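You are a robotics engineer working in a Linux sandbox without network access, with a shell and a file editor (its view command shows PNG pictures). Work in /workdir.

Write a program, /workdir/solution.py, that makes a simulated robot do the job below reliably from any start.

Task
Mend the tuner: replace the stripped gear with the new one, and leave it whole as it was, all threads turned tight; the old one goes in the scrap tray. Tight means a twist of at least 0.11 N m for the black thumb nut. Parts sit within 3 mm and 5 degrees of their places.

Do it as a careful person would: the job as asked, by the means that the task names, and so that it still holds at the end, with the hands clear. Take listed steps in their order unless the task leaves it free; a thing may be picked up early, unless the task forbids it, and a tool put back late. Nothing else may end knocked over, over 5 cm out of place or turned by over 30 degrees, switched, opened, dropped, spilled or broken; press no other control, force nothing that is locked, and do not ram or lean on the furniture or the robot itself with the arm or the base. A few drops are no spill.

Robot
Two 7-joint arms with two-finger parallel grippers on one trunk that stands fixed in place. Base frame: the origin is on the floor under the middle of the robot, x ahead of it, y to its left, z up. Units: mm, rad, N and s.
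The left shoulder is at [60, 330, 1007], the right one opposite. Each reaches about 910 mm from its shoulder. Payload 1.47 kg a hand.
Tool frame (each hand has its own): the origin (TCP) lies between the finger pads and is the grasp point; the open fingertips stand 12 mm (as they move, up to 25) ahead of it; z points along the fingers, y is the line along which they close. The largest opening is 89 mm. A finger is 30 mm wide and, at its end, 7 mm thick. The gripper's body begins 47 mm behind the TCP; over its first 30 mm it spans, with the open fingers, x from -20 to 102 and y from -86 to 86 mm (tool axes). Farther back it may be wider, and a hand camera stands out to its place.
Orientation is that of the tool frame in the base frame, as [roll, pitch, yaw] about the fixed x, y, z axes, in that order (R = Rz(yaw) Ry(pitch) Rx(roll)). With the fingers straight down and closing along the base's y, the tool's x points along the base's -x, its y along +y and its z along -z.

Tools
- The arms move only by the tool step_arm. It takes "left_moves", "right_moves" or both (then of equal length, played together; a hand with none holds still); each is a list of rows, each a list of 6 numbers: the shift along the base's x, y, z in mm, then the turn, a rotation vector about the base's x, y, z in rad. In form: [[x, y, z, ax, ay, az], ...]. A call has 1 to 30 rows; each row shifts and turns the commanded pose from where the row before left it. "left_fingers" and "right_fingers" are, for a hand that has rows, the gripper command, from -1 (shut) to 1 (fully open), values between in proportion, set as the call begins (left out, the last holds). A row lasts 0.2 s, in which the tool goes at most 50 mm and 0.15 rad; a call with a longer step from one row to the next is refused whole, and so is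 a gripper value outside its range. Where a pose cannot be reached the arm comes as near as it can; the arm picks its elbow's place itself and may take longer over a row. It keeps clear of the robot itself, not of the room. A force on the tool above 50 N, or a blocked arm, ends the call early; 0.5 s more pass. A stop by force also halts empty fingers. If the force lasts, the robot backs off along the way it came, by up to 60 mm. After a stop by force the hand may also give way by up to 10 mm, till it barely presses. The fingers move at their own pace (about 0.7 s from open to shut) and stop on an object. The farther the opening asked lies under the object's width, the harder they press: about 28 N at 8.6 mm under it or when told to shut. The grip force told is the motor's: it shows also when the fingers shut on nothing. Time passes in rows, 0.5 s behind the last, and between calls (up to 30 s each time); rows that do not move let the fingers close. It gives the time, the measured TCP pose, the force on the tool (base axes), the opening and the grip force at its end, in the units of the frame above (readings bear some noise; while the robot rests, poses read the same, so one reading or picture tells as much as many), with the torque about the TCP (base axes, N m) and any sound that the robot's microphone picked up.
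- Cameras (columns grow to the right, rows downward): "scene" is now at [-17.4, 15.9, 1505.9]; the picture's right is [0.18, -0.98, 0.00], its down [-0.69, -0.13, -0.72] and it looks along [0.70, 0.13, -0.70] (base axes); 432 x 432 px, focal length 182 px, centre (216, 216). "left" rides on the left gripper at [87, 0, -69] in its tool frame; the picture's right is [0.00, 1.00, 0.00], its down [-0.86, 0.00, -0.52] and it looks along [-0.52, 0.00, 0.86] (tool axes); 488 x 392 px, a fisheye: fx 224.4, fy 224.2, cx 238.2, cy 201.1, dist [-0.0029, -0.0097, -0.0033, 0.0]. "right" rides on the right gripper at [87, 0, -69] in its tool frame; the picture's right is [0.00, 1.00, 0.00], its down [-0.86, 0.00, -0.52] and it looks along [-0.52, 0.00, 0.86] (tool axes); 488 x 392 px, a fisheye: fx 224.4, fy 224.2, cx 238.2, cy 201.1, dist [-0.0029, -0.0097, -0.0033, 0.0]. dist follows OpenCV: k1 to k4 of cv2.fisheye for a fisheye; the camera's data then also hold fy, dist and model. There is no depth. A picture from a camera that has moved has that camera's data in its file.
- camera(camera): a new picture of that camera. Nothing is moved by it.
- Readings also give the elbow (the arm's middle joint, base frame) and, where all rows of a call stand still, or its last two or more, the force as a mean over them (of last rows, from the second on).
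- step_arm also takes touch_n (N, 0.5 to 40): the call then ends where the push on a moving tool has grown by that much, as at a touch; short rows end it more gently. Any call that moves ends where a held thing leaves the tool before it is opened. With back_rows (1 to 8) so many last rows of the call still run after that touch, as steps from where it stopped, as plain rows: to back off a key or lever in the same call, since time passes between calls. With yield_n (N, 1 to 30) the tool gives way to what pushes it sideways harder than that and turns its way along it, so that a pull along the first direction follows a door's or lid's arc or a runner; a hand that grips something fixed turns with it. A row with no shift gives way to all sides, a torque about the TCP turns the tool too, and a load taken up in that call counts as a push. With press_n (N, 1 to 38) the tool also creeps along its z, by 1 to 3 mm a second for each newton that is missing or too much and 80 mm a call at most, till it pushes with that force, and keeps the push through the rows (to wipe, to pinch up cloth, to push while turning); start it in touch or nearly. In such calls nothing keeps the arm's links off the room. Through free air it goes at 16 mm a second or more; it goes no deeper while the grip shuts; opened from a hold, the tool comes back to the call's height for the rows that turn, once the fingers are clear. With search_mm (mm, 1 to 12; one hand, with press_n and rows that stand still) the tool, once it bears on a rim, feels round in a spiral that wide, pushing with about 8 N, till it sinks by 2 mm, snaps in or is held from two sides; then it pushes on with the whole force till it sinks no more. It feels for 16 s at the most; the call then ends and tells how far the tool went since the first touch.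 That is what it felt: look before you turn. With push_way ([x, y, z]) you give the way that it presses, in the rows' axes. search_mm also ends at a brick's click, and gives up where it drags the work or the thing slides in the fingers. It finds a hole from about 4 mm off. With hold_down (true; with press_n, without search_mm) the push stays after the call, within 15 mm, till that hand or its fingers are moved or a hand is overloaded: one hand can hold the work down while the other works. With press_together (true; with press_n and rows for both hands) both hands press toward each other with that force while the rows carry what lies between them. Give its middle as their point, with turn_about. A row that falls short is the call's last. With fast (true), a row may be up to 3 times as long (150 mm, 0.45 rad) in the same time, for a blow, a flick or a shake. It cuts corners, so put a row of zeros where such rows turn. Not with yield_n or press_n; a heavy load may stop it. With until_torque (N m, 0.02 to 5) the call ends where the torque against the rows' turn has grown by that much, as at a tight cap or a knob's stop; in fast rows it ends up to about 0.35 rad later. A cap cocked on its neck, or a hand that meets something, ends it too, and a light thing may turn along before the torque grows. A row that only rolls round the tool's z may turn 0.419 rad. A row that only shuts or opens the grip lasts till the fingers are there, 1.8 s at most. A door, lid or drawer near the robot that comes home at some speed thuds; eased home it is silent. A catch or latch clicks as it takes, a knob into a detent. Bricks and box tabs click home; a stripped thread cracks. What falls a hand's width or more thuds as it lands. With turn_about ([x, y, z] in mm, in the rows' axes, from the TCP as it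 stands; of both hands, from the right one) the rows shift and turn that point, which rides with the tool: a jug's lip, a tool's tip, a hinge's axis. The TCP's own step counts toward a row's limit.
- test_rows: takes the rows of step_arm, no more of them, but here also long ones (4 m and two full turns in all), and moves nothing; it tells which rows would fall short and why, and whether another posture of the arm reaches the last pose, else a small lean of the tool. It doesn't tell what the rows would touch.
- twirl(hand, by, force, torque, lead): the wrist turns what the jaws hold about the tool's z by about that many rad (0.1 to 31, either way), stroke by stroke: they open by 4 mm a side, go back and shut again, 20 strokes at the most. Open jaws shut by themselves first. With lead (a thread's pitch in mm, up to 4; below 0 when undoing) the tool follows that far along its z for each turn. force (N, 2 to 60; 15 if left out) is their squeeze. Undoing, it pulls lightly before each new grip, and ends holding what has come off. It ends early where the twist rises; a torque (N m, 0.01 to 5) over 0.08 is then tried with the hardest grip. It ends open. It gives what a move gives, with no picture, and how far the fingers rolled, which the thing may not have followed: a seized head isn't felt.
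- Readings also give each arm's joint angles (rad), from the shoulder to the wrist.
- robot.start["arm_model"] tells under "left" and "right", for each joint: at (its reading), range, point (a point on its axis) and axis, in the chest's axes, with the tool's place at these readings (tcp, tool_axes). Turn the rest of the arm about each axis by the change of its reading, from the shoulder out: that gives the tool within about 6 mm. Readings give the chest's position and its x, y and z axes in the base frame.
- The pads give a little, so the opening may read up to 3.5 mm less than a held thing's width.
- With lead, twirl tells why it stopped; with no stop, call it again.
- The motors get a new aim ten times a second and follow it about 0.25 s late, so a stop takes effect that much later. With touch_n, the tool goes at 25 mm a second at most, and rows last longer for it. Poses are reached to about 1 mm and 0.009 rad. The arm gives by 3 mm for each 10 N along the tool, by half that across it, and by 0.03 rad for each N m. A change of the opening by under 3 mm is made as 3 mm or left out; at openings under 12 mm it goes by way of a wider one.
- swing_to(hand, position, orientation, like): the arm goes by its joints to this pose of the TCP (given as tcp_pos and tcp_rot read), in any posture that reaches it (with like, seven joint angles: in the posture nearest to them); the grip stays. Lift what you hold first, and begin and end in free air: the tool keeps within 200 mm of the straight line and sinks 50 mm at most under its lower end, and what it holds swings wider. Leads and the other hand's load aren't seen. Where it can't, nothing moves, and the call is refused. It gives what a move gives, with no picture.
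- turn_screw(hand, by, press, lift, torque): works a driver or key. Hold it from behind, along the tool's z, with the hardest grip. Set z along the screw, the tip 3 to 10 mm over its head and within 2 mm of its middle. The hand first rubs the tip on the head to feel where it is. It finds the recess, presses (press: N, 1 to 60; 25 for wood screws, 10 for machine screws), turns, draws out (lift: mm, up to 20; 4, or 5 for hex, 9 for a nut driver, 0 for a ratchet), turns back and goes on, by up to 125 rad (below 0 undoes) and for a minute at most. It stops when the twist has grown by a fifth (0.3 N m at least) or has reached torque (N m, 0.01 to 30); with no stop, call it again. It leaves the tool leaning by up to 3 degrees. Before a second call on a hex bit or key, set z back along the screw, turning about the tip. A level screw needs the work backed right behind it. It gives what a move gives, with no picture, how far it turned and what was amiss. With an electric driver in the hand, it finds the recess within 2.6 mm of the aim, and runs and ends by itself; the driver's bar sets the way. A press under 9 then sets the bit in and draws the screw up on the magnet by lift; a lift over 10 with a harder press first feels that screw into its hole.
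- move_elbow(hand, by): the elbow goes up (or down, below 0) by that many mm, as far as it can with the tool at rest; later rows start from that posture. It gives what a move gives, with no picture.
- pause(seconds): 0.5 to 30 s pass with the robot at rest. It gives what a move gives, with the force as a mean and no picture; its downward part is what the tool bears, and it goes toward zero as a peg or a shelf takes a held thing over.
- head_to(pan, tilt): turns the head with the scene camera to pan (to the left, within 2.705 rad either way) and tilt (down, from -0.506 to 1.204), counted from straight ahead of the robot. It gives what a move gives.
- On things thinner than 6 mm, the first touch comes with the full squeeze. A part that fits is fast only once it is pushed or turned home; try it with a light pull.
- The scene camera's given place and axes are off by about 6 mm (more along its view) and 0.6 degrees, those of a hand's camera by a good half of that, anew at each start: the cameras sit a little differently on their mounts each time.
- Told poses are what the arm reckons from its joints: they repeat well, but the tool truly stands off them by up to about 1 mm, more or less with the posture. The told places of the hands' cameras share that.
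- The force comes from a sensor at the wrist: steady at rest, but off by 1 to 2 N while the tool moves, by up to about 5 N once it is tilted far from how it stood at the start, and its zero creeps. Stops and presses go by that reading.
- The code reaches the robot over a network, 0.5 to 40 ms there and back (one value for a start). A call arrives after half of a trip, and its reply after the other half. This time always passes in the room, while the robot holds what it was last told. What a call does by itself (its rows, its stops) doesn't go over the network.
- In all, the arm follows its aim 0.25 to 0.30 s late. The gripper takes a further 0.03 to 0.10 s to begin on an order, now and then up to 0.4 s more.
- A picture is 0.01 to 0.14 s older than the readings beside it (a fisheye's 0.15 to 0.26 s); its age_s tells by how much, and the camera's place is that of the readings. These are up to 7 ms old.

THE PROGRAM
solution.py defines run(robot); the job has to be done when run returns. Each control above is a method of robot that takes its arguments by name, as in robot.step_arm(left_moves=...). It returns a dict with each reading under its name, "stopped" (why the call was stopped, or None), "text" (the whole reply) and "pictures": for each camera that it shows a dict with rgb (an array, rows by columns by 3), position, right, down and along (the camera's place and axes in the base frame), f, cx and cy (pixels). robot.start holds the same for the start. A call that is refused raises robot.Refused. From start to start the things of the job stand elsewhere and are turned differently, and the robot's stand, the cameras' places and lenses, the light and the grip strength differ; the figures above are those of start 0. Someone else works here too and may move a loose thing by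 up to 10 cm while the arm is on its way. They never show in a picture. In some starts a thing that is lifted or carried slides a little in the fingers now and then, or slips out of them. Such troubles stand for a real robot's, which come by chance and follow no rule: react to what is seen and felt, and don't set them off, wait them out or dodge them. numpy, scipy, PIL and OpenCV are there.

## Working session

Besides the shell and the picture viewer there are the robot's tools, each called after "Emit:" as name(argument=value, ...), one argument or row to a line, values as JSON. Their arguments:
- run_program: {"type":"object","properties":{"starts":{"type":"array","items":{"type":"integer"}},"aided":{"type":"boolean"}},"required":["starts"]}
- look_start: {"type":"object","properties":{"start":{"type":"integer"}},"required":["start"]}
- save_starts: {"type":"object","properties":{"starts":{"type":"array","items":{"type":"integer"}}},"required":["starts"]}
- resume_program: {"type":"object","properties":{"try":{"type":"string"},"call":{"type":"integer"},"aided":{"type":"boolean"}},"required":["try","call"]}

Start 0 reads:
clock: 0.0
left_tcp_pos: [340.8, 193.2, 1147.1]
left_tcp_rot: [3.135, 0.0, 3.142]
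left_ft_force: [0.0, -0.1, 0.2]
left_moment: [0.01, 0.01, 0.0]
left_opening: 88.7
left_grasp_force: 0.0
left_joint angles: [0.984, -0.559, -0.344, 1.993, -0.185, 1.682, -2.471]
left_elbow: [11.9, 434.0, 1282.0]
right_tcp_pos: [362.0, -148.3, 1151.2]
right_tcp_rot: [-3.14, -0.002, -3.14]
right_ft_force: [0.1, 0.1, -0.1]
right_moment: [-0.01, 0.02, 0.0]
right_opening: 88.7
right_grasp_force: 0.1
right_joint angles: [1.049, -0.417, -0.37, 1.883, -0.147, 1.651, -2.447]
right_elbow: [39.9, -403.1, 1295.1]
chest position: [-0.1, -0.0, 1007.2]
chest axes: [[1.0, 0.0002, 0.0], [-0.0002, 1.0, 0.0], [0.0, 0.0, 1.0]]
head pan, tilt: [0.185, 0.773]
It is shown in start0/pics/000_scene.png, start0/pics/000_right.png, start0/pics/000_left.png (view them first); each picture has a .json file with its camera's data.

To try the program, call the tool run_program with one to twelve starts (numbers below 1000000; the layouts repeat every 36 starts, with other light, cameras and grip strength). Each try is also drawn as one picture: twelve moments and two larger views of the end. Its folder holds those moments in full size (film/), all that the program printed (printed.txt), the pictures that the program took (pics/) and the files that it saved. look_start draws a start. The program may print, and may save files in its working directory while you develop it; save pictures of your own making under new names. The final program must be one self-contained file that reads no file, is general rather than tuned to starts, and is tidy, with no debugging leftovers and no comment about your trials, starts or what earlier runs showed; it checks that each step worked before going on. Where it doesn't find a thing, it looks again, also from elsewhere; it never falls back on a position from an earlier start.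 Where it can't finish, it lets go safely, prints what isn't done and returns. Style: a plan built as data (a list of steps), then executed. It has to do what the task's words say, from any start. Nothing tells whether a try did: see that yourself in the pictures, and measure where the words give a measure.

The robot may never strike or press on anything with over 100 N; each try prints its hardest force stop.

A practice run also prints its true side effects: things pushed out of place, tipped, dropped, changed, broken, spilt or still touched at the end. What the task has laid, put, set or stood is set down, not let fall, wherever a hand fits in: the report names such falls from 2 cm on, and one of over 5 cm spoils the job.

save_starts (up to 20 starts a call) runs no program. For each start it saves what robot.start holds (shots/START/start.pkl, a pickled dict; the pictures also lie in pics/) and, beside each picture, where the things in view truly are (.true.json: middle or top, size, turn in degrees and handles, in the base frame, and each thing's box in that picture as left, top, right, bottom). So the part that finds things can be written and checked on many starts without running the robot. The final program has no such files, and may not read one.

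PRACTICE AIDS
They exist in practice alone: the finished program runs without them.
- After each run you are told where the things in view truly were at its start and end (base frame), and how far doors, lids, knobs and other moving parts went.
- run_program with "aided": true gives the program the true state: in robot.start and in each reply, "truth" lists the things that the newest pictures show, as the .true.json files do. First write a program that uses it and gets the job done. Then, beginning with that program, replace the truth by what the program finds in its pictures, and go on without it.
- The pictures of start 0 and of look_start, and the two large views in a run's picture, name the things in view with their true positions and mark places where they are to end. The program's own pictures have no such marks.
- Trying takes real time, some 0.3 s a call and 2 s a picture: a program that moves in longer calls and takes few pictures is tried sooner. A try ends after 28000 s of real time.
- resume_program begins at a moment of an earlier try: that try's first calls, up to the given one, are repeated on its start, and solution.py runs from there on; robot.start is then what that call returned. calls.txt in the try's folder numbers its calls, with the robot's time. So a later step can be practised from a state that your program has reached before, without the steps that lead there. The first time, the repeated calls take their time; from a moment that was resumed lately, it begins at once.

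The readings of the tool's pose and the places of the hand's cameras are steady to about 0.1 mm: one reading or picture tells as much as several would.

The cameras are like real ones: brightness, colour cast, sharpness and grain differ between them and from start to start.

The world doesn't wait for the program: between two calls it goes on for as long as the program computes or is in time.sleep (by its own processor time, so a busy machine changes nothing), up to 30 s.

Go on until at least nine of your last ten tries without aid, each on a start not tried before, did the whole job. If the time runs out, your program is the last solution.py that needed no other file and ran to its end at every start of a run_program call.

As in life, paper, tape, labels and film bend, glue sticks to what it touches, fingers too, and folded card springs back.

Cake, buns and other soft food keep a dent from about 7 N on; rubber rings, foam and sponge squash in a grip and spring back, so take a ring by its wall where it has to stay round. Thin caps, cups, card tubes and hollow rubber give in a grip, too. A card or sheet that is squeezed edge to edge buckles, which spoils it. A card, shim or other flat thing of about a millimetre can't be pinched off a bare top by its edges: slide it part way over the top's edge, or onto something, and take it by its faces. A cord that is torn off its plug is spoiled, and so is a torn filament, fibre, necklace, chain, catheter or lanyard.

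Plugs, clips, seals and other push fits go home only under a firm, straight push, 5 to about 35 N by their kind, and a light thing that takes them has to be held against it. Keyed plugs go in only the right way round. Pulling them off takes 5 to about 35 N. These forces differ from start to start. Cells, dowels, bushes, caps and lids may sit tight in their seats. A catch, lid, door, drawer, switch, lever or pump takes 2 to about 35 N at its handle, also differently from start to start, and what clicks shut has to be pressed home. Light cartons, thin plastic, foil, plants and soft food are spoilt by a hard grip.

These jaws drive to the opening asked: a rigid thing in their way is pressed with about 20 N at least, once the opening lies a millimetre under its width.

```bash
cd /workdir; ls -laR . | head -50; for f in start0/pics/*.json; do echo $f; cat $f; echo; done
```

```text
.:
total 16
drwxr-xr-x  4 agent agent 4096 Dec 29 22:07 .
drwxr-xr-x 22 root  root  4096 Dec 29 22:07 ..
drwxr-xr-x  2 agent agent 4096 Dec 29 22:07 pics
drwxr-xr-x  3 agent agent 4096 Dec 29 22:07 start0

./pics:
total 8
drwxr-xr-x 2 agent agent 4096 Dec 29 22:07 .
drwxr-xr-x 4 agent agent 4096 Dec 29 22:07 ..

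./start0:
total 12
drwxr-xr-x 3 agent agent 4096 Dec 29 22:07 .
drwxr-xr-x 4 agent agent 4096 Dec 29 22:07 ..
drwxr-xr-x 2 agent agent 4096 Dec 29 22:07 pics

./start0/pics:
total 836
drwxr-xr-x 2 agent agent   4096 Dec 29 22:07 .
drwxr-xr-x 3 agent agent   4096 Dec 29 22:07 ..
-rw-r--r-- 1 agent agent    268 Jan  1  1970 000_left.json
-rw-r--r-- 1 agent agent 257129 Jan  1  1970 000_left.png
-rw-r--r-- 1 agent agent    270 Jan  1  1970 000_right.json
-rw-r--r-- 1 agent agent 291992 Jan  1  1970 000_right.png
-rw-r--r-- 1 agent agent    193 Jan  1  1970 000_scene.json
-rw-r--r-- 1 agent agent 279206 Jan  1  1970 000_scene.png
start0/pics/000_left.json
{"position": [255.0, 192.6, 1216.3], "right": [-0.0018, 1.0, 0.007], "down": [0.8552, -0.0021, 0.5183], "along": [0.5183, 0.0069, -0.8552], "f": 224.4, "cx": 238.2, "cy": 201.1, "fy": 224.2, "dist": [-0.0029, -0.0097, -0.0033, 0.0], "model": "fisheye", "age_s": 0.241}
start0/pics/000_right.json
{"position": [275.7, -148.1, 1220.4], "right": [-0.0029, 1.0, -0.0016], "down": [0.8564, 0.0034, 0.5163], "along": [0.5163, 0.0001, -0.8564], "f": 224.4, "cx": 238.2, "cy": 201.1, "fy": 224.2, "dist": [-0.0029, -0.0097, -0.0033, 0.0], "model": "fisheye", "age_s": 0.218}
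start0/pics/000_scene.json
{"position": [-17.4, 15.9, 1505.9], "right": [0.1845, -0.9828, 0.0], "down": [-0.6868, -0.1289, -0.7153], "along": [0.703, 0.132, -0.6988], "f": 181.5, "cx": 216.0, "cy": 216.0, "age_s": 0.041}
```

View /workdir/start0/pics/000_scene.png

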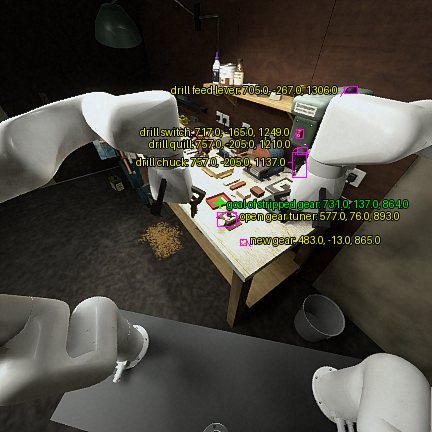

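View /workdir/start0/pics/000_right.png

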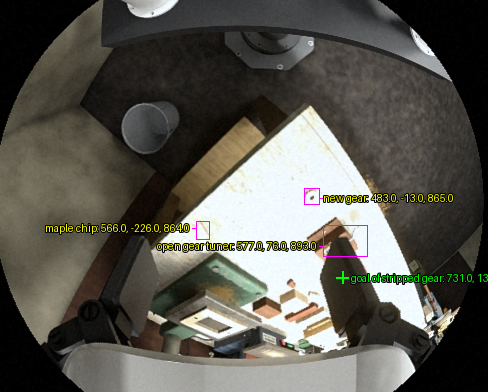

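View /workdir/start0/pics/000_left.png

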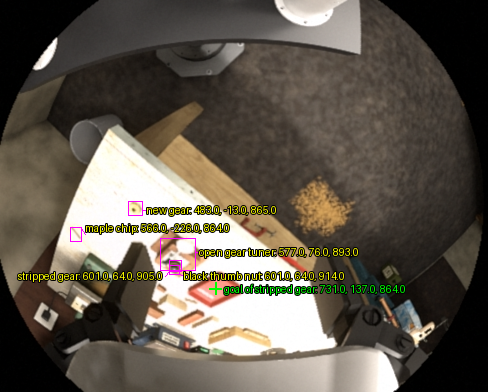

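Emit:
save_starts(
  starts=[0,1,2,3,4,5,6,7,8,9,10,11,12,13,14,15,16,17,18,19],
)

```text
shots/0: start.pkl, pics/000_scene.true.json, pics/000_right.true.json, pics/000_left.true.json
shots/1: start.pkl, pics/000_scene.true.json, pics/000_right.true.json, pics/000_left.true.json
shots/2: start.pkl, pics/000_scene.true.json, pics/000_right.true.json, pics/000_left.true.json
shots/3: start.pkl, pics/000_scene.true.json, pics/000_right.true.json, pics/000_left.true.json
shots/4: start.pkl, pics/000_scene.true.json, pics/000_right.true.json, pics/000_left.true.json
shots/5: start.pkl, pics/000_scene.true.json, pics/000_right.true.json, pics/000_left.true.json
shots/6: start.pkl, pics/000_scene.true.json, pics/000_right.true.json, pics/000_left.true.json
shots/7: start.pkl, pics/000_scene.true.json, pics/000_right.true.json, pics/000_left.true.json
shots/8: start.pkl, pics/000_scene.true.json, pics/000_right.true.json, pics/000_left.true.json
shots/9: start.pkl, pics/000_scene.true.json, pics/000_right.true.json, pics/000_left.true.json
shots/10: start.pkl, pics/000_scene.true.json, pics/000_right.true.json, pics/000_left.true.json
shots/11: start.pkl, pics/000_scene.true.json, pics/000_right.true.json, pics/000_left.true.json
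shots/12: start.pkl, pics/000_scene.true.json, pics/000_right.true.json, pics/000_left.true.json
shots/13: start.pkl, pics/000_scene.true.json, pics/000_right.true.json, pics/000_left.true.json
shots/14: start.pkl, pics/000_scene.true.json, pics/000_right.true.json, pics/000_left.true.json
shots/15: start.pkl, pics/000_scene.true.json, pics/000_right.true.json, pics/000_left.true.json
shots/16: start.pkl, pics/000_scene.true.json, pics/000_right.true.json, pics/000_left.true.json
shots/17: start.pkl, pics/000_scene.true.json, pics/000_right.true.json, pics/000_left.true.json
shots/18: start.pkl, pics/000_scene.true.json, pics/000_right.true.json, pics/000_left.true.json
shots/19: start.pkl, pics/000_scene.true.json, pics/000_right.true.json, pics/000_left.true.json
```

```bash
cd /workdir; nproc; free -g; python3 -c "import cv2, numpy, scipy, sys; print(cv2.__version__, numpy.__version__, scipy.__version__, sys.version)"; pip list 2>/dev/null
```

```text
2
               total        used        free      shared  buff/cache   available
Mem:               3           0           3           0           0           3
Swap:              0           0           0
4.12.0 2.3.5 1.16.1 3.13.15 (main, Aug  5 2026, 12:25:43) [GCC 15.3.0]
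```

Emit:
save_starts(
  starts=[20,21,22,23,24,25,26,27,28,29,30,31,32,33,34,35],
)

```text
shots/20: start.pkl, pics/000_scene.true.json, pics/000_right.true.json, pics/000_left.true.json
shots/21: start.pkl, pics/000_scene.true.json, pics/000_right.true.json, pics/000_left.true.json
shots/22: start.pkl, pics/000_scene.true.json, pics/000_right.true.json, pics/000_left.true.json
shots/23: start.pkl, pics/000_scene.true.json, pics/000_right.true.json, pics/000_left.true.json
shots/24: start.pkl, pics/000_scene.true.json, pics/000_right.true.json, pics/000_left.true.json
shots/25: start.pkl, pics/000_scene.true.json, pics/000_right.true.json, pics/000_left.true.json
shots/26: start.pkl, pics/000_scene.true.json, pics/000_right.true.json, pics/000_left.true.json
shots/27: start.pkl, pics/000_scene.true.json, pics/000_right.true.json, pics/000_left.true.json
shots/28: start.pkl, pics/000_scene.true.json, pics/000_right.true.json, pics/000_left.true.json
shots/29: start.pkl, pics/000_scene.true.json, pics/000_right.true.json, pics/000_left.true.json
shots/30: start.pkl, pics/000_scene.true.json, pics/000_right.true.json, pics/000_left.true.json
shots/31: start.pkl, pics/000_scene.true.json, pics/000_right.true.json, pics/000_left.true.json
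shots/32: start.pkl, pics/000_scene.true.json, pics/000_right.true.json, pics/000_left.true.json
shots/33: start.pkl, pics/000_scene.true.json, pics/000_right.true.json, pics/000_left.true.json
shots/34: start.pkl, pics/000_scene.true.json, pics/000_right.true.json, pics/000_left.true.json
shots/35: start.pkl, pics/000_scene.true.json, pics/000_right.true.json, pics/000_left.true.json
```

```bash
cd /workdir; ls -R shots/0; cat shots/0/pics/000_left.true.json; echo; cat shots/0/pics/000_scene.true.json; python3 -c "
import pickle, numpy as np
d=pickle.load(open('shots/0/start.pkl','rb'))
for k,v in d.items():
    if k=='pictures':
        for c,p in v.items(): print(c,{a:(b if a!='rgb' else b.shape) for a,b in p.items()})
    else: print(k,repr(v))
"
```

```text
shots/0:
pics
start.pkl

shots/0/pics:
000_left.json
000_left.png
000_left.true.json
000_right.json
000_right.png
000_right.true.json
000_scene.json
000_scene.png
000_scene.true.json
{"time_s": 0.0, "things": [{"name": "new gear", "centre": [483.0, -13.0, 865.0], "size": [28.0, 28.0, 10.0], "yaw": 122.0, "tilt": 0, "foot_top_z": [860.0, 870.0], "box": [128, 201, 142, 215]}, {"name": "black thumb nut", "centre": [601.0, 64.0, 914.0], "size": [18.0, 18.0, 8.0], "yaw": -135.0, "tilt": 0, "foot_top_z": [910.0, 918.0], "box": [169, 265, 179, 274]}, {"name": "stripped gear", "centre": [601.0, 64.0, 905.0], "size": [28.0, 28.0, 10.0], "yaw": -135.0, "tilt": 0, "foot_top_z": [900.0, 910.0], "box": [169, 260, 181, 271]}, {"name": "scrap tray inside", "top": [731.0, 137.0, 864.0], "size": [80.0, 110.0], "yaw": -140.0}, {"name": "maple chip", "centre": [566.0, -226.0, 864.0], "size": [39.0, 18.0, 7.0], "yaw": -158.0, "tilt": 0, "foot_top_z": [860.0, 867.0], "box": [70, 227, 81, 241]}, {"name": "drill switch", "centre": [717.0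, -165.0, 1249.0], "moves": "turns", "axis": [0.71, 0.71, 0.0], "pivot": [720.0, -168.0, 1250.0], "now": -12.0, "shut_open": [-12.0, 12.0]}, {"name": "open gear tuner", "centre": [577.0, 76.0, 893.0], "size": [57.0, 99.0, 47.0], "yaw": -135.0, "tilt": 0, "foot_top_z": [870.0, 917.0], "box": [160, 238, 195, 270]}, {"name": "drill feed lever", "centre": [705.0, -267.0, 1306.0], "handles": [[660.0, -253.0, 1385.0]], "moves": "turns", "axis": [-0.71, -0.71, 0.0], "pivot": [738.0, -280.0, 1245.0], "now": -0.0, "shut_open": [0.0, 100.0]}, {"name": "drill chuck", "centre": [757.0, -205.0, 1137.0], "moves": "turns", "axis": [0.0, 0.0, -1.0], "pivot": [757.0, -205.0, 1135.0], "now": 0.0, "shut_open": [0.0, 360.0]}, {"name": "drill quill", "centre": [757.0, -205.0, 1210.0], "moves": "slides", "axis": [0.0, 0.0, -1.0], "now": -0.0, "shut_open": [0.0, 60.0]}]}
{"time_s": 0.0, "things": [{"name": "new gear", "centre": [483.0, -13.0, 865.0], "size": [28.0, 28.0, 10.0], "yaw": 122.0, "tilt": 0, "foot_top_z": [860.0, 870.0], "box": [240, 239, 246, 245]}, {"name": "black thumb nut", "centre": [601.0, 64.0, 914.0], "size": [18.0, 18.0, 8.0], "yaw": -135.0, "tilt": 0, "foot_top_z": [910.0, 918.0]}, {"name": "stripped gear", "centre": [601.0, 64.0, 905.0], "size": [28.0, 28.0, 10.0], "yaw": -135.0, "tilt": 0, "foot_top_z": [900.0, 910.0]}, {"name": "scrap tray inside", "top": [731.0, 137.0, 864.0], "size": [80.0, 110.0], "yaw": -140.0}, {"name": "maple chip", "centre": [566.0, -226.0, 864.0], "size": [39.0, 18.0, 7.0], "yaw": -158.0, "tilt": 0, "foot_top_z": [860.0, 867.0]}, {"name": "drill switch", "centre": [717.0, -165.0, 1249.0], "moves": "turns", "axis": [0.71, 0.71, 0.0], "pivot": [720.0, -168.0, 1250.0], "now": -12.0, "shut_open": [-12.0, 12.0], "box": [296, 129, 303, 138]}, {"name":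 "open gear tuner", "centre": [577.0, 76.0, 893.0], "size": [57.0, 99.0, 47.0], "yaw": -135.0, "tilt": 0, "foot_top_z": [870.0, 917.0], "box": [217, 212, 236, 226]}, {"name": "drill feed lever", "centre": [705.0, -267.0, 1306.0], "handles": [[660.0, -253.0, 1385.0]], "moves": "turns", "axis": [-0.71, -0.71, 0.0], "pivot": [738.0, -280.0, 1245.0], "now": -0.0, "shut_open": [0.0, 100.0], "box": [344, 86, 357, 93]}, {"name": "drill chuck", "centre": [757.0, -205.0, 1137.0], "moves": "turns", "axis": [0.0, 0.0, -1.0], "pivot": [757.0, -205.0, 1135.0], "now": 0.0, "shut_open": [0.0, 360.0], "box": [292, 152, 306, 177]}, {"name": "drill quill", "centre": [757.0, -205.0, 1210.0], "moves": "slides", "axis": [0.0, 0.0, -1.0], "now": -0.0, "shut_open": [0.0, 60.0], "box": [297, 147, 307, 154]}]}stopped None
text 'clock: 0.0\nleft_tcp_pos: [340.8, 193.2, 1147.1]\nleft_tcp_rot: [3.135, 0.0, 3.142]\nleft_ft_force: [0.0, -0.1, 0.2]\nleft_moment: [0.01, 0.01, 0.0]\nleft_opening: 88.7\nleft_grasp_force: 0.0\nleft_joint angles: [0.984, -0.559, -0.344, 1.993, -0.185, 1.682, -2.471]\nleft_elbow: [11.9, 434.0, 1282.0]\nright_tcp_pos: [362.0, -148.3, 1151.2]\nright_tcp_rot: [-3.14, -0.002, -3.14]\nright_ft_force: [0.1, 0.1, -0.1]\nright_moment: [-0.01, 0.02, 0.0]\nright_opening: 88.7\nright_grasp_force: 0.1\nright_joint angles: [1.049, -0.417, -0.37, 1.883, -0.147, 1.651, -2.447]\nright_elbow: [39.9, -403.1, 1295.1]\nchest position: [-0.1, -0.0, 1007.2]\nchest axes: [[1.0, 0.0002, 0.0], [-0.0002, 1.0, 0.0], [0.0, 0.0, 1.0]]\nhead pan, tilt: [0.185, 0.773]'
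clock 0.0
left_tcp_pos [340.8, 193.2, 1147.1]
left_tcp_rot [3.135, 0.0, 3.142]
left_ft_force [0.0, -0.1, 0.2]
left_moment [0.01, 0.01, 0.0]
left_opening 88.7
left_grasp_force 0.0
left_joint angles [0.984, -0.559, -0.344, 1.993, -0.185, 1.682, -2.471]
left_elbow [11.9, 434.0, 1282.0]
right_tcp_pos [362.0, -148.3, 1151.2]
right_tcp_rot [-3.14, -0.002, -3.14]
right_ft_force [0.1, 0.1, -0.1]
right_moment [-0.01, 0.02, 0.0]
right_opening 88.7
right_grasp_force 0.1
right_joint angles [1.049, -0.417, -0.37, 1.883, -0.147, 1.651, -2.447]
right_elbow [39.9, -403.1, 1295.1]
chest position [-0.1, -0.0, 1007.2]
chest axes [[1.0, 0.0002, 0.0], [-0.0002, 1.0, 0.0], [0.0, 0.0, 1.0]]
head pan, tilt [0.185, 0.773]
scene {'position': array([ -17.4,   15.9, 1505.9]), 'right': array([ 0.1845, -0.9828,  0.    ]), 'down': array([-0.6868, -0.1289, -0.7153]), 'along': array([ 0.703 ,  0.132 , -0.6988]), 'f': 181.5, 'cx': 216.0, 'cy': 216.0, 'age_s': 0.041, 'rgb': (432, 432, 3)}
right {'position': array([ 275.7, -148.1, 1220.4]), 'right': array([-0.0029,  1.    , -0.0016]), 'down': array([0.8564, 0.0034, 0.5163]), 'along': array([ 5.163e-01,  1.000e-04, -8.564e-01]), 'f': 224.4, 'cx': 238.2, 'cy': 201.1, 'fy': 224.2, 'dist': array([-0.0029, -0.0097, -0.0033,  0.    ]), 'model': 'fisheye', 'age_s': 0.218, 'rgb': (392, 488, 3)}
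left {'position': array([ 255. ,  192.6, 1216.3]), 'right': array([-0.0018,  1.    ,  0.007 ]), 'down': array([ 0.8552, -0.0021,  0.5183]), 'along': array([ 0.5183,  0.0069, -0.8552]), 'f': 224.4, 'cx': 238.2, 'cy': 201.1, 'fy': 224.2, 'dist': array([-0.0029, -0.0097, -0.0033,  0.    ]), 'model': 'fisheye', 'age_s': 0.241, 'rgb': (392, 488, 3)}
arm_model {'left': {'at': [0.98384, -0.55798, -0.34331, 1.99264, -0.18588, 1.68197, -2.47191], 'range': [[-3.05433, 3.05433], [-2.02458, 2.05949], [-3.05433, 3.05433], [-0.05236, 3.15905], [-3.05433, 3.05433], [-1.65806, 3.10669], [-3.05433, 3.05433]], 'point': [[60.0, 330.0, 0.0], [60.0, 330.0, 0.0], [-25.9, 459.2, 248.5], [12.0, 434.1, 274.7], [281.1, 238.6, 387.4], [281.1, 238.6, 387.4], [340.8, 192.1, 290.1]], 'axis': [[0.0, 0.0, -1.0], [0.8326, 0.5539, 0.0], [0.2933, -0.4409, -0.8483], [0.6259, 0.7593, -0.1782], [-0.7794, 0.6173, -0.1076], [0.6204, 0.7843, 0.0055], [-0.0008, -0.0064, 1.0]], 'slides': [False, False, False, False, False, False, False], 'tcp': [340.9, 193.1, 140.3], 'tool_axes': [[-1.0, -0.0005, -0.0008], [-0.0005, 1.0, 0.0064], [0.0008, 0.0064, -1.0]]}, 'right': {'at': [1.04894, -0.41644, -0.36914, 1.88286, -0.14748, 1.65126, -2.44608], 'range': [[-3.05433, 3.05433], [-2.02458, 2.05949], [-3.05433, 3.05433], [-0.05236, 3.15905], [-3.05433, 3.05433], [-1.65806, 3.10669], [-3.05433, 3.05433]], 'point': [[60.0, -330.0, 0.0], [60.0, -330.0, 0.0], [0.9, -432.8, 268.0], [39.6, -403.4, 287.8], [304.1, -196.7, 391.0], [304.1, -196.7, 391.0], [362.2, -148.1, 293.9]], 'axis': [[0.0, 0.0, 1.0], [-0.8669, 0.4985, 0.0], [-0.2017, -0.3507, 0.9145], [-0.644, 0.751, 0.146], [0.7643, 0.6401, 0.0783], [-0.6421, 0.7666, -0.0005], [-0.0013, -0.0017, -1.0]], 'slides': [False, False, False, False, False, False, False], 'tcp': [362.0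, -148.3, 144.1], 'tool_axes': [[-1.0, -0.0017, 0.0013], [-0.0017, 1.0, -0.0017], [-0.0013, -0.0017, -1.0]]}}
```

```bash
cd /workdir; python3 -c "
import pickle, json, numpy as np
for s in range(36):
    d=pickle.load(open(f'shots/{s}/start.pkl','rb'))
    T={}
    for c in ['scene','left','right']:
        for t in json.load(open(f'shots/{s}/pics/000_{c}.true.json'))['things']:
            T[t['name']]=t
    def g(n):
        t=T.get(n)
        if not t: return None
        return (t.get('centre',t.get('top')), t.get('yaw'), t.get('size'))
    print(s, 'L',d['left_tcp_pos'],'R',d['right_tcp_pos'], 'head', d['head pan, tilt'], 'chest', d['chest position'])
    for n in T:
        if 'drill' in n and 'chuck' not in n: continue
        print('    ',n,g(n))
"
```

```text
0 L [340.8, 193.2, 1147.1] R [362.0, -148.3, 1151.2] head [0.185, 0.773] chest [-0.1, -0.0, 1007.2]
     new gear ([483.0, -13.0, 865.0], 122.0, [28.0, 28.0, 10.0])
     black thumb nut ([601.0, 64.0, 914.0], -135.0, [18.0, 18.0, 8.0])
     stripped gear ([601.0, 64.0, 905.0], -135.0, [28.0, 28.0, 10.0])
     scrap tray inside ([731.0, 137.0, 864.0], -140.0, [80.0, 110.0])
     maple chip ([566.0, -226.0, 864.0], -158.0, [39.0, 18.0, 7.0])
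     open gear tuner ([577.0, 76.0, 893.0], -135.0, [57.0, 99.0, 47.0])
     drill chuck ([757.0, -205.0, 1137.0], None, None)
1 L [376.3, 107.9, 1166.5] R [352.2, -170.7, 1137.8] head [0.003, 0.777] chest [-0.1, -0.1, 1007.0]
     new gear ([566.0, -227.0, 865.0], 173.0, [28.0, 28.0, 10.0])
     black thumb nut ([566.0, -42.0, 914.0], -135.0, [18.0, 18.0, 8.0])
     stripped gear ([566.0, -42.0, 905.0], -135.0, [28.0, 28.0, 10.0])
     scrap tray inside ([686.0, 102.0, 864.0], -134.0, [80.0, 110.0])
     open gear tuner ([541.0, -30.0, 893.0], -135.0, [57.0, 99.0, 47.0])
     maple chip ([530.0, -332.0, 864.0], -158.0, [39.0, 18.0, 7.0])
     drill chuck ([721.0, -311.0, 1137.0], None, None)
     scrap tray ([686.0, 102.0, 871.0], -134.0, [90.0, 120.0, 22.0])
2 L [365.6, 140.2, 1128.3] R [367.0, -136.5, 1136.3] head [-0.03, 0.792] chest [-0.0, 0.1, 1007.1]
     new gear ([495.0, -159.0, 865.0], 2.0, [28.0, 28.0, 10.0])
     black thumb nut ([601.0, -7.0, 914.0], -135.0, [18.0, 18.0, 8.0])
     stripped gear ([601.0, -7.0, 905.0], -135.0, [28.0, 28.0, 10.0])
     scrap tray inside ([691.0, 100.0, 864.0], -103.0, [80.0, 110.0])
     open gear tuner ([577.0, 5.0, 893.0], -135.0, [57.0, 99.0, 47.0])
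     maple chip ([566.0, -297.0, 864.0], -158.0, [39.0, 18.0, 7.0])
     drill chuck ([757.0, -276.0, 1137.0], None, None)
     scrap tray ([691.0, 100.0, 871.0], -103.0, [90.0, 120.0, 22.0])
3 L [319.4, 226.3, 1205.9] R [383.4, -78.2, 1185.7] head [0.173, 0.82] chest [-0.1, -0.1, 1007.1]
     new gear ([474.0, -31.0, 865.0], 83.0, [28.0, 28.0, 10.0])
     black thumb nut ([566.0, 99.0, 914.0], -135.0, [18.0, 18.0, 8.0])
     stripped gear ([566.0, 99.0, 905.0], -135.0, [28.0, 28.0, 10.0])
     scrap tray inside ([684.0, 192.0, 864.0], -129.0, [80.0, 110.0])
     drill chuck ([721.0, -170.0, 1137.0], None, None)
     maple chip ([530.0, -191.0, 864.0], -158.0, [39.0, 18.0, 7.0])
     open gear tuner ([541.0, 111.0, 893.0], -135.0, [57.0, 99.0, 47.0])
4 L [364.0, 143.1, 1210.4] R [356.7, -162.6, 1130.3] head [-0.075, 0.869] chest [0.0, -0.1, 1007.0]
     new gear ([407.0, -124.0, 865.0], 77.0, [28.0, 28.0, 10.0])
     black thumb nut ([530.0, -78.0, 914.0], -135.0, [18.0, 18.0, 8.0])
     stripped gear ([530.0, -78.0, 905.0], -135.0, [28.0, 28.0, 10.0])
     scrap tray inside ([600.0, 57.0, 864.0], -131.0, [80.0, 110.0])
     open gear tuner ([506.0, -66.0, 893.0], -135.0, [57.0, 99.0, 47.0])
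     maple chip ([495.0, -368.0, 864.0], -158.0, [39.0, 18.0, 7.0])
     drill chuck ([686.0, -346.0, 1137.0], None, None)
     walnut chip ([672.0, -155.0, 865.0], -146.0, [30.0, 17.0, 11.0])
     scrap tray ([600.0, 57.0, 871.0], -131.0, [90.0, 120.0, 22.0])
5 L [329.1, 212.3, 1161.0] R [385.8, -71.7, 1176.7] head [0.218, 0.728] chest [0.1, -0.2, 1007.2]
     new gear ([644.0, 51.0, 865.0], 37.0, [28.0, 28.0, 10.0])
     black thumb nut ([566.0, 99.0, 914.0], -135.0, [18.0, 18.0, 8.0])
     stripped gear ([566.0, 99.0, 905.0], -135.0, [28.0, 28.0, 10.0])
     scrap tray inside ([689.0, 179.0, 864.0], -119.0, [80.0, 110.0])
     drill chuck ([721.0, -170.0, 1137.0], None, None)
     open gear tuner ([541.0, 111.0, 893.0], -135.0, [57.0, 99.0, 47.0])
     maple chip ([530.0, -191.0, 864.0], -158.0, [39.0, 18.0, 7.0])
6 L [369.1, 131.0, 1162.8] R [338.2, -196.8, 1137.1] head [-0.159, 0.916] chest [0.1, -0.1, 1007.1]
     new gear ([622.0, -17.0, 865.0], 145.0, [28.0, 28.0, 10.0])
     black thumb nut ([495.0, -42.0, 914.0], -135.0, [18.0, 18.0, 8.0])
     stripped gear ([495.0, -42.0, 905.0], -135.0, [28.0, 28.0, 10.0])
     scrap tray inside ([373.0, -134.0, 864.0], 86.0, [80.0, 110.0])
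     scrap tray ([373.0, -134.0, 871.0], 86.0, [90.0, 120.0, 22.0])
     open gear tuner ([471.0, -30.0, 893.0], -135.0, [57.0, 99.0, 47.0])
     maple chip ([460.0, -332.0, 864.0], -158.0, [39.0, 18.0, 7.0])
     drill chuck ([651.0, -311.0, 1137.0], None, None)
     walnut chip ([636.0, -120.0, 865.0], -146.0, [30.0, 17.0, 11.0])
7 L [355.1, 165.3, 1180.8] R [379.6, -96.4, 1174.7] head [0.063, 0.789] chest [-0.0, 0.1, 1007.0]
     new gear ([501.0, -57.0, 865.0], -103.0, [28.0, 28.0, 10.0])
     black thumb nut ([636.0, 28.0, 914.0], -135.0, [18.0, 18.0, 8.0])
     stripped gear ([636.0, 28.0, 905.0], -135.0, [28.0, 28.0, 10.0])
     scrap tray inside ([734.0, 160.0, 864.0], -156.0, [80.0, 110.0])
     open gear tuner ([612.0, 40.0, 893.0], -135.0, [57.0, 99.0, 47.0])
     maple chip ([601.0, -262.0, 864.0], -158.0, [39.0, 18.0, 7.0])
8 L [374.8, 114.4, 1226.4] R [340.1, -193.3, 1174.3] head [-0.216, 0.799] chest [-0.1, 0.0, 1007.2]
     new gear ([720.0, -92.0, 865.0], -125.0, [28.0, 28.0, 10.0])
     black thumb nut ([636.0, -42.0, 914.0], -135.0, [18.0, 18.0, 8.0])
     stripped gear ([636.0, -42.0, 905.0], -135.0, [28.0, 28.0, 10.0])
     scrap tray inside ([521.0, -187.0, 864.0], 56.0, [80.0, 110.0])
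     scrap tray ([521.0, -187.0, 871.0], 56.0, [90.0, 120.0, 22.0])
     open gear tuner ([612.0, -30.0, 893.0], -135.0, [57.0, 99.0, 47.0])
     maple chip ([601.0, -332.0, 864.0], -158.0, [39.0, 18.0, 7.0])
9 L [347.5, 180.5, 1191.6] R [366.1, -139.6, 1212.1] head [0.147, 0.768] chest [-0.1, -0.0, 1007.0]
     new gear ([568.0, -51.0, 865.0], -144.0, [28.0, 28.0, 10.0])
     black thumb nut ([601.0, 64.0, 914.0], -135.0, [18.0, 18.0, 8.0])
     stripped gear ([601.0, 64.0, 905.0], -135.0, [28.0, 28.0, 10.0])
     scrap tray inside ([720.0, 140.0, 864.0], -160.0, [80.0, 110.0])
     open gear tuner ([577.0, 76.0, 893.0], -135.0, [57.0, 99.0, 47.0])
     drill chuck ([757.0, -205.0, 1137.0], None, None)
     maple chip ([566.0, -226.0, 864.0], -158.0, [39.0, 18.0, 7.0])
10 L [350.5, 174.5, 1226.7] R [378.8, -99.9, 1202.9] head [0.065, 0.78] chest [0.0, -0.0, 1007.0]
     new gear ([527.0, 27.0, 865.0], 173.0, [28.0, 28.0, 10.0])
     black thumb nut ([636.0, 28.0, 914.0], -135.0, [18.0, 18.0, 8.0])
     stripped gear ([636.0, 28.0, 905.0], -135.0, [28.0, 28.0, 10.0])
     scrap tray inside ([739.0, 152.0, 864.0], -116.0, [80.0, 110.0])
     open gear tuner ([612.0, 40.0, 893.0], -135.0, [57.0, 99.0, 47.0])
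     maple chip ([601.0, -262.0, 864.0], -158.0, [39.0, 18.0, 7.0])
     drill chuck ([792.0, -240.0, 1137.0], None, None)
11 L [379.6, 97.0, 1166.4] R [327.1, -214.4, 1228.0] head [-0.058, 0.798] chest [0.1, 0.1, 1007.0]
     new gear ([489.0, -122.0, 865.0], -159.0, [28.0, 28.0, 10.0])
     stripped gear ([601.0, -78.0, 905.0], -135.0, [28.0, 28.0, 10.0])
     scrap tray inside ([721.0, 15.0, 864.0], -153.0, [80.0, 110.0])
     open gear tuner ([577.0, -66.0, 893.0], -135.0, [57.0, 99.0, 47.0])
12 L [316.4, 48.7, 1176.1] R [319.3, -225.9, 1217.4] head [-0.042, 0.822] chest [0.0, -0.1, 1007.0]
     new gear ([488.0, -181.0, 865.0], -61.0, [28.0, 28.0, 10.0])
     black thumb nut ([566.0, -113.0, 914.0], -135.0, [18.0, 18.0, 8.0])
     stripped gear ([566.0, -113.0, 905.0], -135.0, [28.0, 28.0, 10.0])
     scrap tray inside ([686.0, -14.0, 864.0], -128.0, [80.0, 110.0])
     open gear tuner ([541.0, -101.0, 893.0], -135.0, [57.0, 99.0, 47.0])
     drill chuck ([721.0, -382.0, 1137.0], None, None)
     maple chip ([530.0, -403.0, 864.0], -158.0, [39.0, 18.0, 7.0])
13 L [357.9, 159.7, 1189.1] R [369.8, -128.2, 1187.4] head [0.293, 1.002] chest [-0.1, -0.1, 1007.1]
     new gear ([577.0, -63.0, 865.0], -113.0, [28.0, 28.0, 10.0])
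     black thumb nut ([495.0, 28.0, 914.0], -135.0, [18.0, 18.0, 8.0])
     stripped gear ([495.0, 28.0, 905.0], -135.0, [28.0, 28.0, 10.0])
     scrap tray inside ([579.0, 145.0, 864.0], -125.0, [80.0, 110.0])
     drill chuck ([651.0, -240.0, 1137.0], None, None)
     open gear tuner ([471.0, 40.0, 893.0], -135.0, [57.0, 99.0, 47.0])
     maple chip ([460.0, -262.0, 864.0], -158.0, [39.0, 18.0, 7.0])
     scrap tray ([579.0, 145.0, 871.0], -125.0, [90.0, 120.0, 22.0])
     walnut chip ([636.0, -49.0, 865.0], -146.0, [30.0, 17.0, 11.0])
14 L [335.4, 201.9, 1152.4] R [363.9, -143.6, 1197.0] head [0.119, 0.806] chest [-0.0, -0.0, 1007.1]
     new gear ([658.0, 15.0, 865.0], -142.0, [28.0, 28.0, 10.0])
     black thumb nut ([566.0, 28.0, 914.0], -135.0, [18.0, 18.0, 8.0])
     stripped gear ([566.0, 28.0, 905.0], -135.0, [28.0, 28.0, 10.0])
     scrap tray inside ([689.0, 122.0, 864.0], -157.0, [80.0, 110.0])
     open gear tuner ([541.0, 40.0, 893.0], -135.0, [57.0, 99.0, 47.0])
     drill chuck ([721.0, -240.0, 1137.0], None, None)
     maple chip ([530.0, -262.0, 864.0], -158.0, [39.0, 18.0, 7.0])
15 L [384.7, 69.4, 1205.8] R [320.4, -224.4, 1191.0] head [-0.126, 0.958] chest [-0.0, -0.0, 1007.0]
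     new gear ([441.0, -150.0, 865.0], -119.0, [28.0, 28.0, 10.0])
     black thumb nut ([530.0, -78.0, 914.0], -135.0, [18.0, 18.0, 8.0])
     stripped gear ([530.0, -78.0, 905.0], -135.0, [28.0, 28.0, 10.0])
     scrap tray inside ([634.0, 45.0, 864.0], -132.0, [80.0, 110.0])
     open gear tuner ([506.0, -66.0, 893.0], -135.0, [57.0, 99.0, 47.0])
     drill chuck ([686.0, -346.0, 1137.0], None, None)
     maple chip ([495.0, -368.0, 864.0], -158.0, [39.0, 18.0, 7.0])
     scrap tray ([634.0, 45.0, 871.0], -132.0, [90.0, 120.0, 22.0])
16 L [373.8, 116.7, 1138.1] R [338.8, -196.3, 1233.9] head [-0.079, 0.6] chest [-0.0, -0.1, 1007.2]
     new gear ([543.0, -271.0, 865.0], 20.0, [28.0, 28.0, 10.0])
     black thumb nut ([601.0, -78.0, 914.0], -135.0, [18.0, 18.0, 8.0])
     stripped gear ([601.0, -78.0, 905.0], -135.0, [28.0, 28.0, 10.0])
     scrap tray inside ([674.0, 52.0, 864.0], -123.0, [80.0, 110.0])
     open gear tuner ([577.0, -66.0, 893.0], -135.0, [57.0, 99.0, 47.0])
     scrap tray ([674.0, 52.0, 871.0], -123.0, [90.0, 120.0, 22.0])
17 L [395.2, 241.0, 1179.8] R [379.8, -94.0, 1213.7] head [0.188, 0.714] chest [0.1, -0.0, 1006.9]
     new gear ([467.0, 26.0, 865.0], 80.0, [28.0, 28.0, 10.0])
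     black thumb nut ([636.0, 28.0, 914.0], -135.0, [18.0, 18.0, 8.0])
     stripped gear ([636.0, 28.0, 905.0], -135.0, [28.0, 28.0, 10.0])
     scrap tray inside ([748.0, 130.0, 864.0], -107.0, [80.0, 110.0])
     open gear tuner ([612.0, 40.0, 893.0], -135.0, [57.0, 99.0, 47.0])
     drill chuck ([792.0, -240.0, 1137.0], None, None)
     maple chip ([601.0, -262.0, 864.0], -158.0, [39.0, 18.0, 7.0])
18 L [364.2, 144.5, 1204.9] R [374.5, -113.9, 1144.2] head [0.093, 0.74] chest [0.1, 0.0, 1007.1]
     new gear ([645.0, -73.0, 865.0], 28.0, [28.0, 28.0, 10.0])
     black thumb nut ([636.0, 28.0, 914.0], -135.0, [18.0, 18.0, 8.0])
     stripped gear ([636.0, 28.0, 905.0], -135.0, [28.0, 28.0, 10.0])
     scrap tray inside ([719.0, 139.0, 864.0], -138.0, [80.0, 110.0])
     open gear tuner ([612.0, 40.0, 893.0], -135.0, [57.0, 99.0, 47.0])
     maple chip ([601.0, -262.0, 864.0], -158.0, [39.0, 18.0, 7.0])
19 L [371.3, 123.7, 1161.5] R [359.0, -156.9, 1174.9] head [-0.042, 0.768] chest [-0.0, 0.3, 1007.1]
     new gear ([696.0, -65.0, 865.0], -31.0, [28.0, 28.0, 10.0])
     black thumb nut ([636.0, 28.0, 914.0], -135.0, [18.0, 18.0, 8.0])
     stripped gear ([636.0, 28.0, 905.0], -135.0, [28.0, 28.0, 10.0])
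     scrap tray inside ([494.0, -65.0, 864.0], -49.0, [80.0, 110.0])
     scrap tray ([494.0, -65.0, 871.0], -49.0, [90.0, 120.0, 22.0])
     open gear tuner ([612.0, 40.0, 893.0], -135.0, [57.0, 99.0, 47.0])
     maple chip ([601.0, -262.0, 864.0], -158.0, [39.0, 18.0, 7.0])
     drill chuck ([792.0, -240.0, 1137.0], None, None)
20 L [352.9, 167.8, 1188.3] R [376.8, -105.4, 1230.9] head [0.117, 0.747] chest [-0.1, 0.0, 1007.0]
     new gear ([640.0, -100.0, 865.0], 168.0, [28.0, 28.0, 10.0])
     black thumb nut ([636.0, 28.0, 914.0], -135.0, [18.0, 18.0, 8.0])
     stripped gear ([636.0, 28.0, 905.0], -135.0, [28.0, 28.0, 10.0])
     scrap tray inside ([739.0, 144.0, 864.0], -154.0, [80.0, 110.0])
     open gear tuner ([612.0, 40.0, 893.0], -135.0, [57.0, 99.0, 47.0])
     drill chuck ([792.0, -240.0, 1137.0], None, None)
21 L [359.0, 155.9, 1179.8] R [341.1, -192.2, 1229.4] head [-0.297, 1.002] chest [0.1, -0.1, 1007.0]
     new gear ([451.0, -61.0, 865.0], -72.0, [28.0, 28.0, 10.0])
     black thumb nut ([636.0, 28.0, 914.0], -135.0, [18.0, 18.0, 8.0])
     stripped gear ([636.0, 28.0, 905.0], -135.0, [28.0, 28.0, 10.0])
     scrap tray inside ([558.0, -107.0, 864.0], 177.0, [80.0, 110.0])
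     open gear tuner ([612.0, 40.0, 893.0], -135.0, [57.0, 99.0, 47.0])
     scrap tray ([558.0, -107.0, 871.0], 177.0, [90.0, 120.0, 22.0])
22 L [379.7, 94.5, 1171.2] R [350.2, -174.6, 1162.8] head [0.007, 0.782] chest [-0.1, 0.0, 1007.0]
     new gear ([582.0, -149.0, 865.0], 118.0, [28.0, 28.0, 10.0])
     black thumb nut ([566.0, -42.0, 914.0], -135.0, [18.0, 18.0, 8.0])
     stripped gear ([566.0, -42.0, 905.0], -135.0, [28.0, 28.0, 10.0])
     scrap tray inside ([643.0, 81.0, 864.0], -148.0, [80.0, 110.0])
     open gear tuner ([541.0, -30.0, 893.0], -135.0, [57.0, 99.0, 47.0])
     maple chip ([530.0, -332.0, 864.0], -158.0, [39.0, 18.0, 7.0])
     drill chuck ([721.0, -311.0, 1137.0], None, None)
     scrap tray ([643.0, 81.0, 871.0], -148.0, [90.0, 120.0, 22.0])
23 L [374.3, 114.3, 1216.6] R [353.8, -167.9, 1228.9] head [-0.072, 0.782] chest [-0.1, 0.0, 1006.9]
     new gear ([527.0, -220.0, 865.0], 148.0, [28.0, 28.0, 10.0])
     black thumb nut ([601.0, -78.0, 914.0], -135.0, [18.0, 18.0, 8.0])
     stripped gear ([601.0, -78.0, 905.0], -135.0, [28.0, 28.0, 10.0])
     scrap tray inside ([716.0, 22.0, 864.0], -156.0, [80.0, 110.0])
     open gear tuner ([577.0, -66.0, 893.0], -135.0, [57.0, 99.0, 47.0])
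24 L [340.9, 194.3, 1185.0] R [378.1, -101.6, 1181.2] head [0.25, 0.965] chest [0.1, -0.0, 1007.1]
     new gear ([419.0, 61.0, 865.0], -24.0, [28.0, 28.0, 10.0])
     black thumb nut ([530.0, 64.0, 914.0], -135.0, [18.0, 18.0, 8.0])
     stripped gear ([530.0, 64.0, 905.0], -135.0, [28.0, 28.0, 10.0])
     scrap tray inside ([670.0, 145.0, 864.0], -141.0, [80.0, 110.0])
     drill chuck ([686.0, -205.0, 1137.0], None, None)
     open gear tuner ([506.0, 76.0, 893.0], -135.0, [57.0, 99.0, 47.0])
     maple chip ([495.0, -226.0, 864.0], -158.0, [39.0, 18.0, 7.0])
     walnut chip ([672.0, -14.0, 865.0], -146.0, [30.0, 17.0, 11.0])
25 L [345.6, 183.6, 1176.4] R [365.2, -141.8, 1191.1] head [0.042, 0.745] chest [-0.0, -0.1, 1006.9]
     new gear ([600.0, -66.0, 865.0], 8.0, [28.0, 28.0, 10.0])
     black thumb nut ([636.0, 28.0, 914.0], -135.0, [18.0, 18.0, 8.0])
     stripped gear ([636.0, 28.0, 905.0], -135.0, [28.0, 28.0, 10.0])
     scrap tray inside ([733.0, 109.0, 864.0], -148.0, [80.0, 110.0])
     open gear tuner ([612.0, 40.0, 893.0], -135.0, [57.0, 99.0, 47.0])
     maple chip ([601.0, -262.0, 864.0], -158.0, [39.0, 18.0, 7.0])
26 L [404.5, 225.4, 1171.0] R [368.2, -132.6, 1180.1] head [0.194, 0.567] chest [0.1, -0.0, 1007.0]
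     new gear ([651.0, -82.0, 865.0], 29.0, [28.0, 28.0, 10.0])
     black thumb nut ([601.0, 64.0, 914.0], -135.0, [18.0, 18.0, 8.0])
     stripped gear ([601.0, 64.0, 905.0], -135.0, [28.0, 28.0, 10.0])
     scrap tray inside ([651.0, 183.0, 864.0], -134.0, [80.0, 110.0])
     open gear tuner ([577.0, 76.0, 893.0], -135.0, [57.0, 99.0, 47.0])
     maple chip ([566.0, -226.0, 864.0], -158.0, [39.0, 18.0, 7.0])
     scrap tray ([651.0, 183.0, 871.0], -134.0, [90.0, 120.0, 22.0])
     drill chuck ([757.0, -205.0, 1137.0], None, None)
27 L [346.4, 182.4, 1130.9] R [379.7, -94.4, 1161.0] head [0.134, 0.88] chest [-0.1, -0.1, 1006.8]
     new gear ([379.0, 7.0, 865.0], -171.0, [28.0, 28.0, 10.0])
     black thumb nut ([495.0, 28.0, 914.0], -135.0, [18.0, 18.0, 8.0])
     stripped gear ([495.0, 28.0, 905.0], -135.0, [28.0, 28.0, 10.0])
     scrap tray inside ([638.0, 114.0, 864.0], -134.0, [80.0, 110.0])
     open gear tuner ([471.0, 40.0, 893.0], -135.0, [57.0, 99.0, 47.0])
     drill chuck ([651.0, -240.0, 1137.0], None, None)
     maple chip ([696.0, 25.0, 865.0], -116.0, [39.0, 17.0, 11.0])
     walnut chip ([636.0, -49.0, 865.0], -146.0, [30.0, 17.0, 11.0])
     scrap tray ([638.0, 114.0, 871.0], -134.0, [90.0, 120.0, 22.0])
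     maple heel block ([707.0, -28.0, 875.0], -135.0, [70.0, 50.0, 30.0])
28 L [351.4, 173.4, 1199.0] R [380.0, -93.8, 1232.1] head [0.145, 0.878] chest [-0.0, 0.1, 1007.0]
     new gear ([370.0, 4.0, 865.0], 81.0, [28.0, 28.0, 10.0])
     black thumb nut ([495.0, 28.0, 914.0], -135.0, [18.0, 18.0, 8.0])
     stripped gear ([495.0, 28.0, 905.0], -135.0, [28.0, 28.0, 10.0])
     scrap tray inside ([632.0, 135.0, 864.0], -124.0, [80.0, 110.0])
     drill chuck ([651.0, -240.0, 1137.0], None, None)
     open gear tuner ([471.0, 40.0, 893.0], -135.0, [57.0, 99.0, 47.0])
     maple chip ([460.0, -262.0, 864.0], -158.0, [39.0, 18.0, 7.0])
     scrap tray ([632.0, 135.0, 871.0], -124.0, [90.0, 120.0, 22.0])
     walnut chip ([636.0, -49.0, 865.0], -146.0, [30.0, 17.0, 11.0])
29 L [351.6, 171.1, 1191.6] R [361.6, -150.2, 1234.8] head [0.216, 0.78] chest [0.0, -0.2, 1006.9]
     new gear ([339.0, -91.0, 865.0], -127.0, [28.0, 28.0, 10.0])
     black thumb nut ([530.0, -7.0, 914.0], -135.0, [18.0, 18.0, 8.0])
     stripped gear ([530.0, -7.0, 905.0], -135.0, [28.0, 28.0, 10.0])
     scrap tray inside ([660.0, 72.0, 864.0], -103.0, [80.0, 110.0])
     drill chuck ([686.0, -276.0, 1137.0], None, None)
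     open gear tuner ([506.0, 5.0, 893.0], -135.0, [57.0, 99.0, 47.0])
     maple chip ([495.0, -297.0, 864.0], -158.0, [39.0, 18.0, 7.0])
30 L [371.0, 126.2, 1191.6] R [314.7, -231.9, 1178.6] head [-0.117, 0.82] chest [-0.1, 0.1, 1006.8]
     new gear ([595.0, 13.0, 865.0], -71.0, [28.0, 28.0, 10.0])
     black thumb nut ([601.0, -78.0, 914.0], -135.0, [18.0, 18.0, 8.0])
     stripped gear ([601.0, -78.0, 905.0], -135.0, [28.0, 28.0, 10.0])
     scrap tray inside ([542.0, -214.0, 864.0], -120.0, [80.0, 110.0])
     scrap tray ([542.0, -214.0, 871.0], -120.0, [90.0, 120.0, 22.0])
     open gear tuner ([577.0, -66.0, 893.0], -135.0, [57.0, 99.0, 47.0])
     maple chip ([566.0, -368.0, 864.0], -158.0, [39.0, 18.0, 7.0])
31 L [341.2, 192.4, 1144.6] R [370.9, -125.6, 1159.8] head [0.145, 0.592] chest [0.1, 0.1, 1007.0]
     new gear ([752.0, 35.0, 865.0], 53.0, [28.0, 28.0, 10.0])
     black thumb nut ([636.0, 28.0, 914.0], -135.0, [18.0, 18.0, 8.0])
     stripped gear ([636.0, 28.0, 905.0], -135.0, [28.0, 28.0, 10.0])
     scrap tray inside ([712.0, 152.0, 864.0], -138.0, [80.0, 110.0])
     open gear tuner ([612.0, 40.0, 893.0], -135.0, [57.0, 99.0, 47.0])
     maple chip ([601.0, -262.0, 864.0], -158.0, [39.0, 18.0, 7.0])
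32 L [351.7, 172.6, 1162.6] R [310.9, -77.6, 1236.1] head [-0.024, 0.878] chest [-0.0, 0.1, 1006.9]
     new gear ([410.0, 88.0, 865.0], 87.0, [28.0, 28.0, 10.0])
     black thumb nut ([566.0, 99.0, 914.0], -135.0, [18.0, 18.0, 8.0])
     stripped gear ([566.0, 99.0, 905.0], -135.0, [28.0, 28.0, 10.0])
     scrap tray inside ([457.0, -32.0, 864.0], 72.0, [80.0, 110.0])
     open gear tuner ([541.0, 111.0, 893.0], -135.0, [57.0, 99.0, 47.0])
     scrap tray ([457.0, -32.0, 871.0], 72.0, [90.0, 120.0, 22.0])
     drill chuck ([721.0, -170.0, 1137.0], None, None)
     maple chip ([530.0, -191.0, 864.0], -158.0, [39.0, 18.0, 7.0])
33 L [365.6, 140.7, 1171.3] R [340.5, -193.7, 1210.5] head [-0.021, 0.824] chest [-0.0, 0.0, 1007.2]
     new gear ([431.0, -111.0, 865.0], 170.0, [28.0, 28.0, 10.0])
     black thumb nut ([601.0, -7.0, 914.0], -135.0, [18.0, 18.0, 8.0])
     stripped gear ([601.0, -7.0, 905.0], -135.0, [28.0, 28.0, 10.0])
     scrap tray inside ([718.0, 59.0, 864.0], -168.0, [80.0, 110.0])
     open gear tuner ([577.0, 5.0, 893.0], -135.0, [57.0, 99.0, 47.0])
     maple chip ([566.0, -297.0, 864.0], -158.0, [39.0, 18.0, 7.0])
     drill chuck ([757.0, -276.0, 1137.0], None, None)
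34 L [461.2, 39.6, 1130.2] R [338.2, -198.2, 1176.1] head [-0.162, 0.82] chest [0.1, 0.3, 1007.0]
     new gear ([419.0, -218.0, 865.0], -25.0, [28.0, 28.0, 10.0])
     black thumb nut ([601.0, -148.0, 914.0], -135.0, [18.0, 18.0, 8.0])
     stripped gear ([601.0, -148.0, 905.0], -135.0, [28.0, 28.0, 10.0])
     scrap tray inside ([719.0, -12.0, 864.0], -107.0, [80.0, 110.0])
     open gear tuner ([577.0, -136.0, 893.0], -135.0, [57.0, 99.0, 47.0])
     scrap tray ([719.0, -12.0, 871.0], -107.0, [90.0, 120.0, 22.0])
35 L [354.0, 167.6, 1134.0] R [372.4, -121.4, 1210.3] head [0.063, 0.761] chest [-0.1, 0.0, 1006.9]
     new gear ([554.0, -122.0, 865.0], 165.0, [28.0, 28.0, 10.0])
     black thumb nut ([566.0, 28.0, 914.0], -135.0, [18.0, 18.0, 8.0])
     stripped gear ([566.0, 28.0, 905.0], -135.0, [28.0, 28.0, 10.0])
     scrap tray inside ([664.0, 127.0, 864.0], -121.0, [80.0, 110.0])
     open gear tuner ([541.0, 40.0, 893.0], -135.0, [57.0, 99.0, 47.0])
     drill chuck ([721.0, -240.0, 1137.0], None, None)
     maple chip ([530.0, -262.0, 864.0], -158.0, [39.0, 18.0, 7.0])
     scrap tray ([664.0, 127.0, 871.0], -121.0, [90.0, 120.0, 22.0])
```

```bash
cd /workdir; mkdir -p v; cat > mont.py <<'E'
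import sys, cv2, numpy as np
def mont(ims, cols, out, scale=1.0, labels=None):
    ims=[cv2.resize(i,None,fx=scale,fy=scale,interpolation=cv2.INTER_CUBIC if scale>1 else cv2.INTER_AREA) for i in ims]
    h=max(i.shape[0] for i in ims); w=max(i.shape[1] for i in ims)
    rows=(len(ims)+cols-1)//cols
    M=np.zeros((rows*h,cols*w,3),np.uint8)
    for k,i in enumerate(ims):
        if i.ndim==2: i=np.dstack([i]*3)
        r,c=divmod(k,cols); M[r*h:r*h+i.shape[0],c*w:c*w+i.shape[1]]=i
        if labels: cv2.putText(M,str(labels[k]),(c*w+3,r*h+14),0,0.5,(0,255,0),1)
    cv2.imwrite(out,M)
if __name__=='__main__':
    out=sys.argv[1]; cols=int(sys.argv[2]); sc=float(sys.argv[3]); fs=sys.argv[4:]
    mont([cv2.imread(f) for f in fs],cols,out,sc,[f.split('/')[-1][:-4] for f in fs])
E
python3 -c "
from mont import *
S=[0,1,2,6,8,13,19,21,27,29,32,34]
mont([cv2.imread(f'shots/{s}/pics/000_scene.png')[90:330,90:340] for s in S],4,'v/a.png',1.6,S)
"
```

```text
(no output)
```

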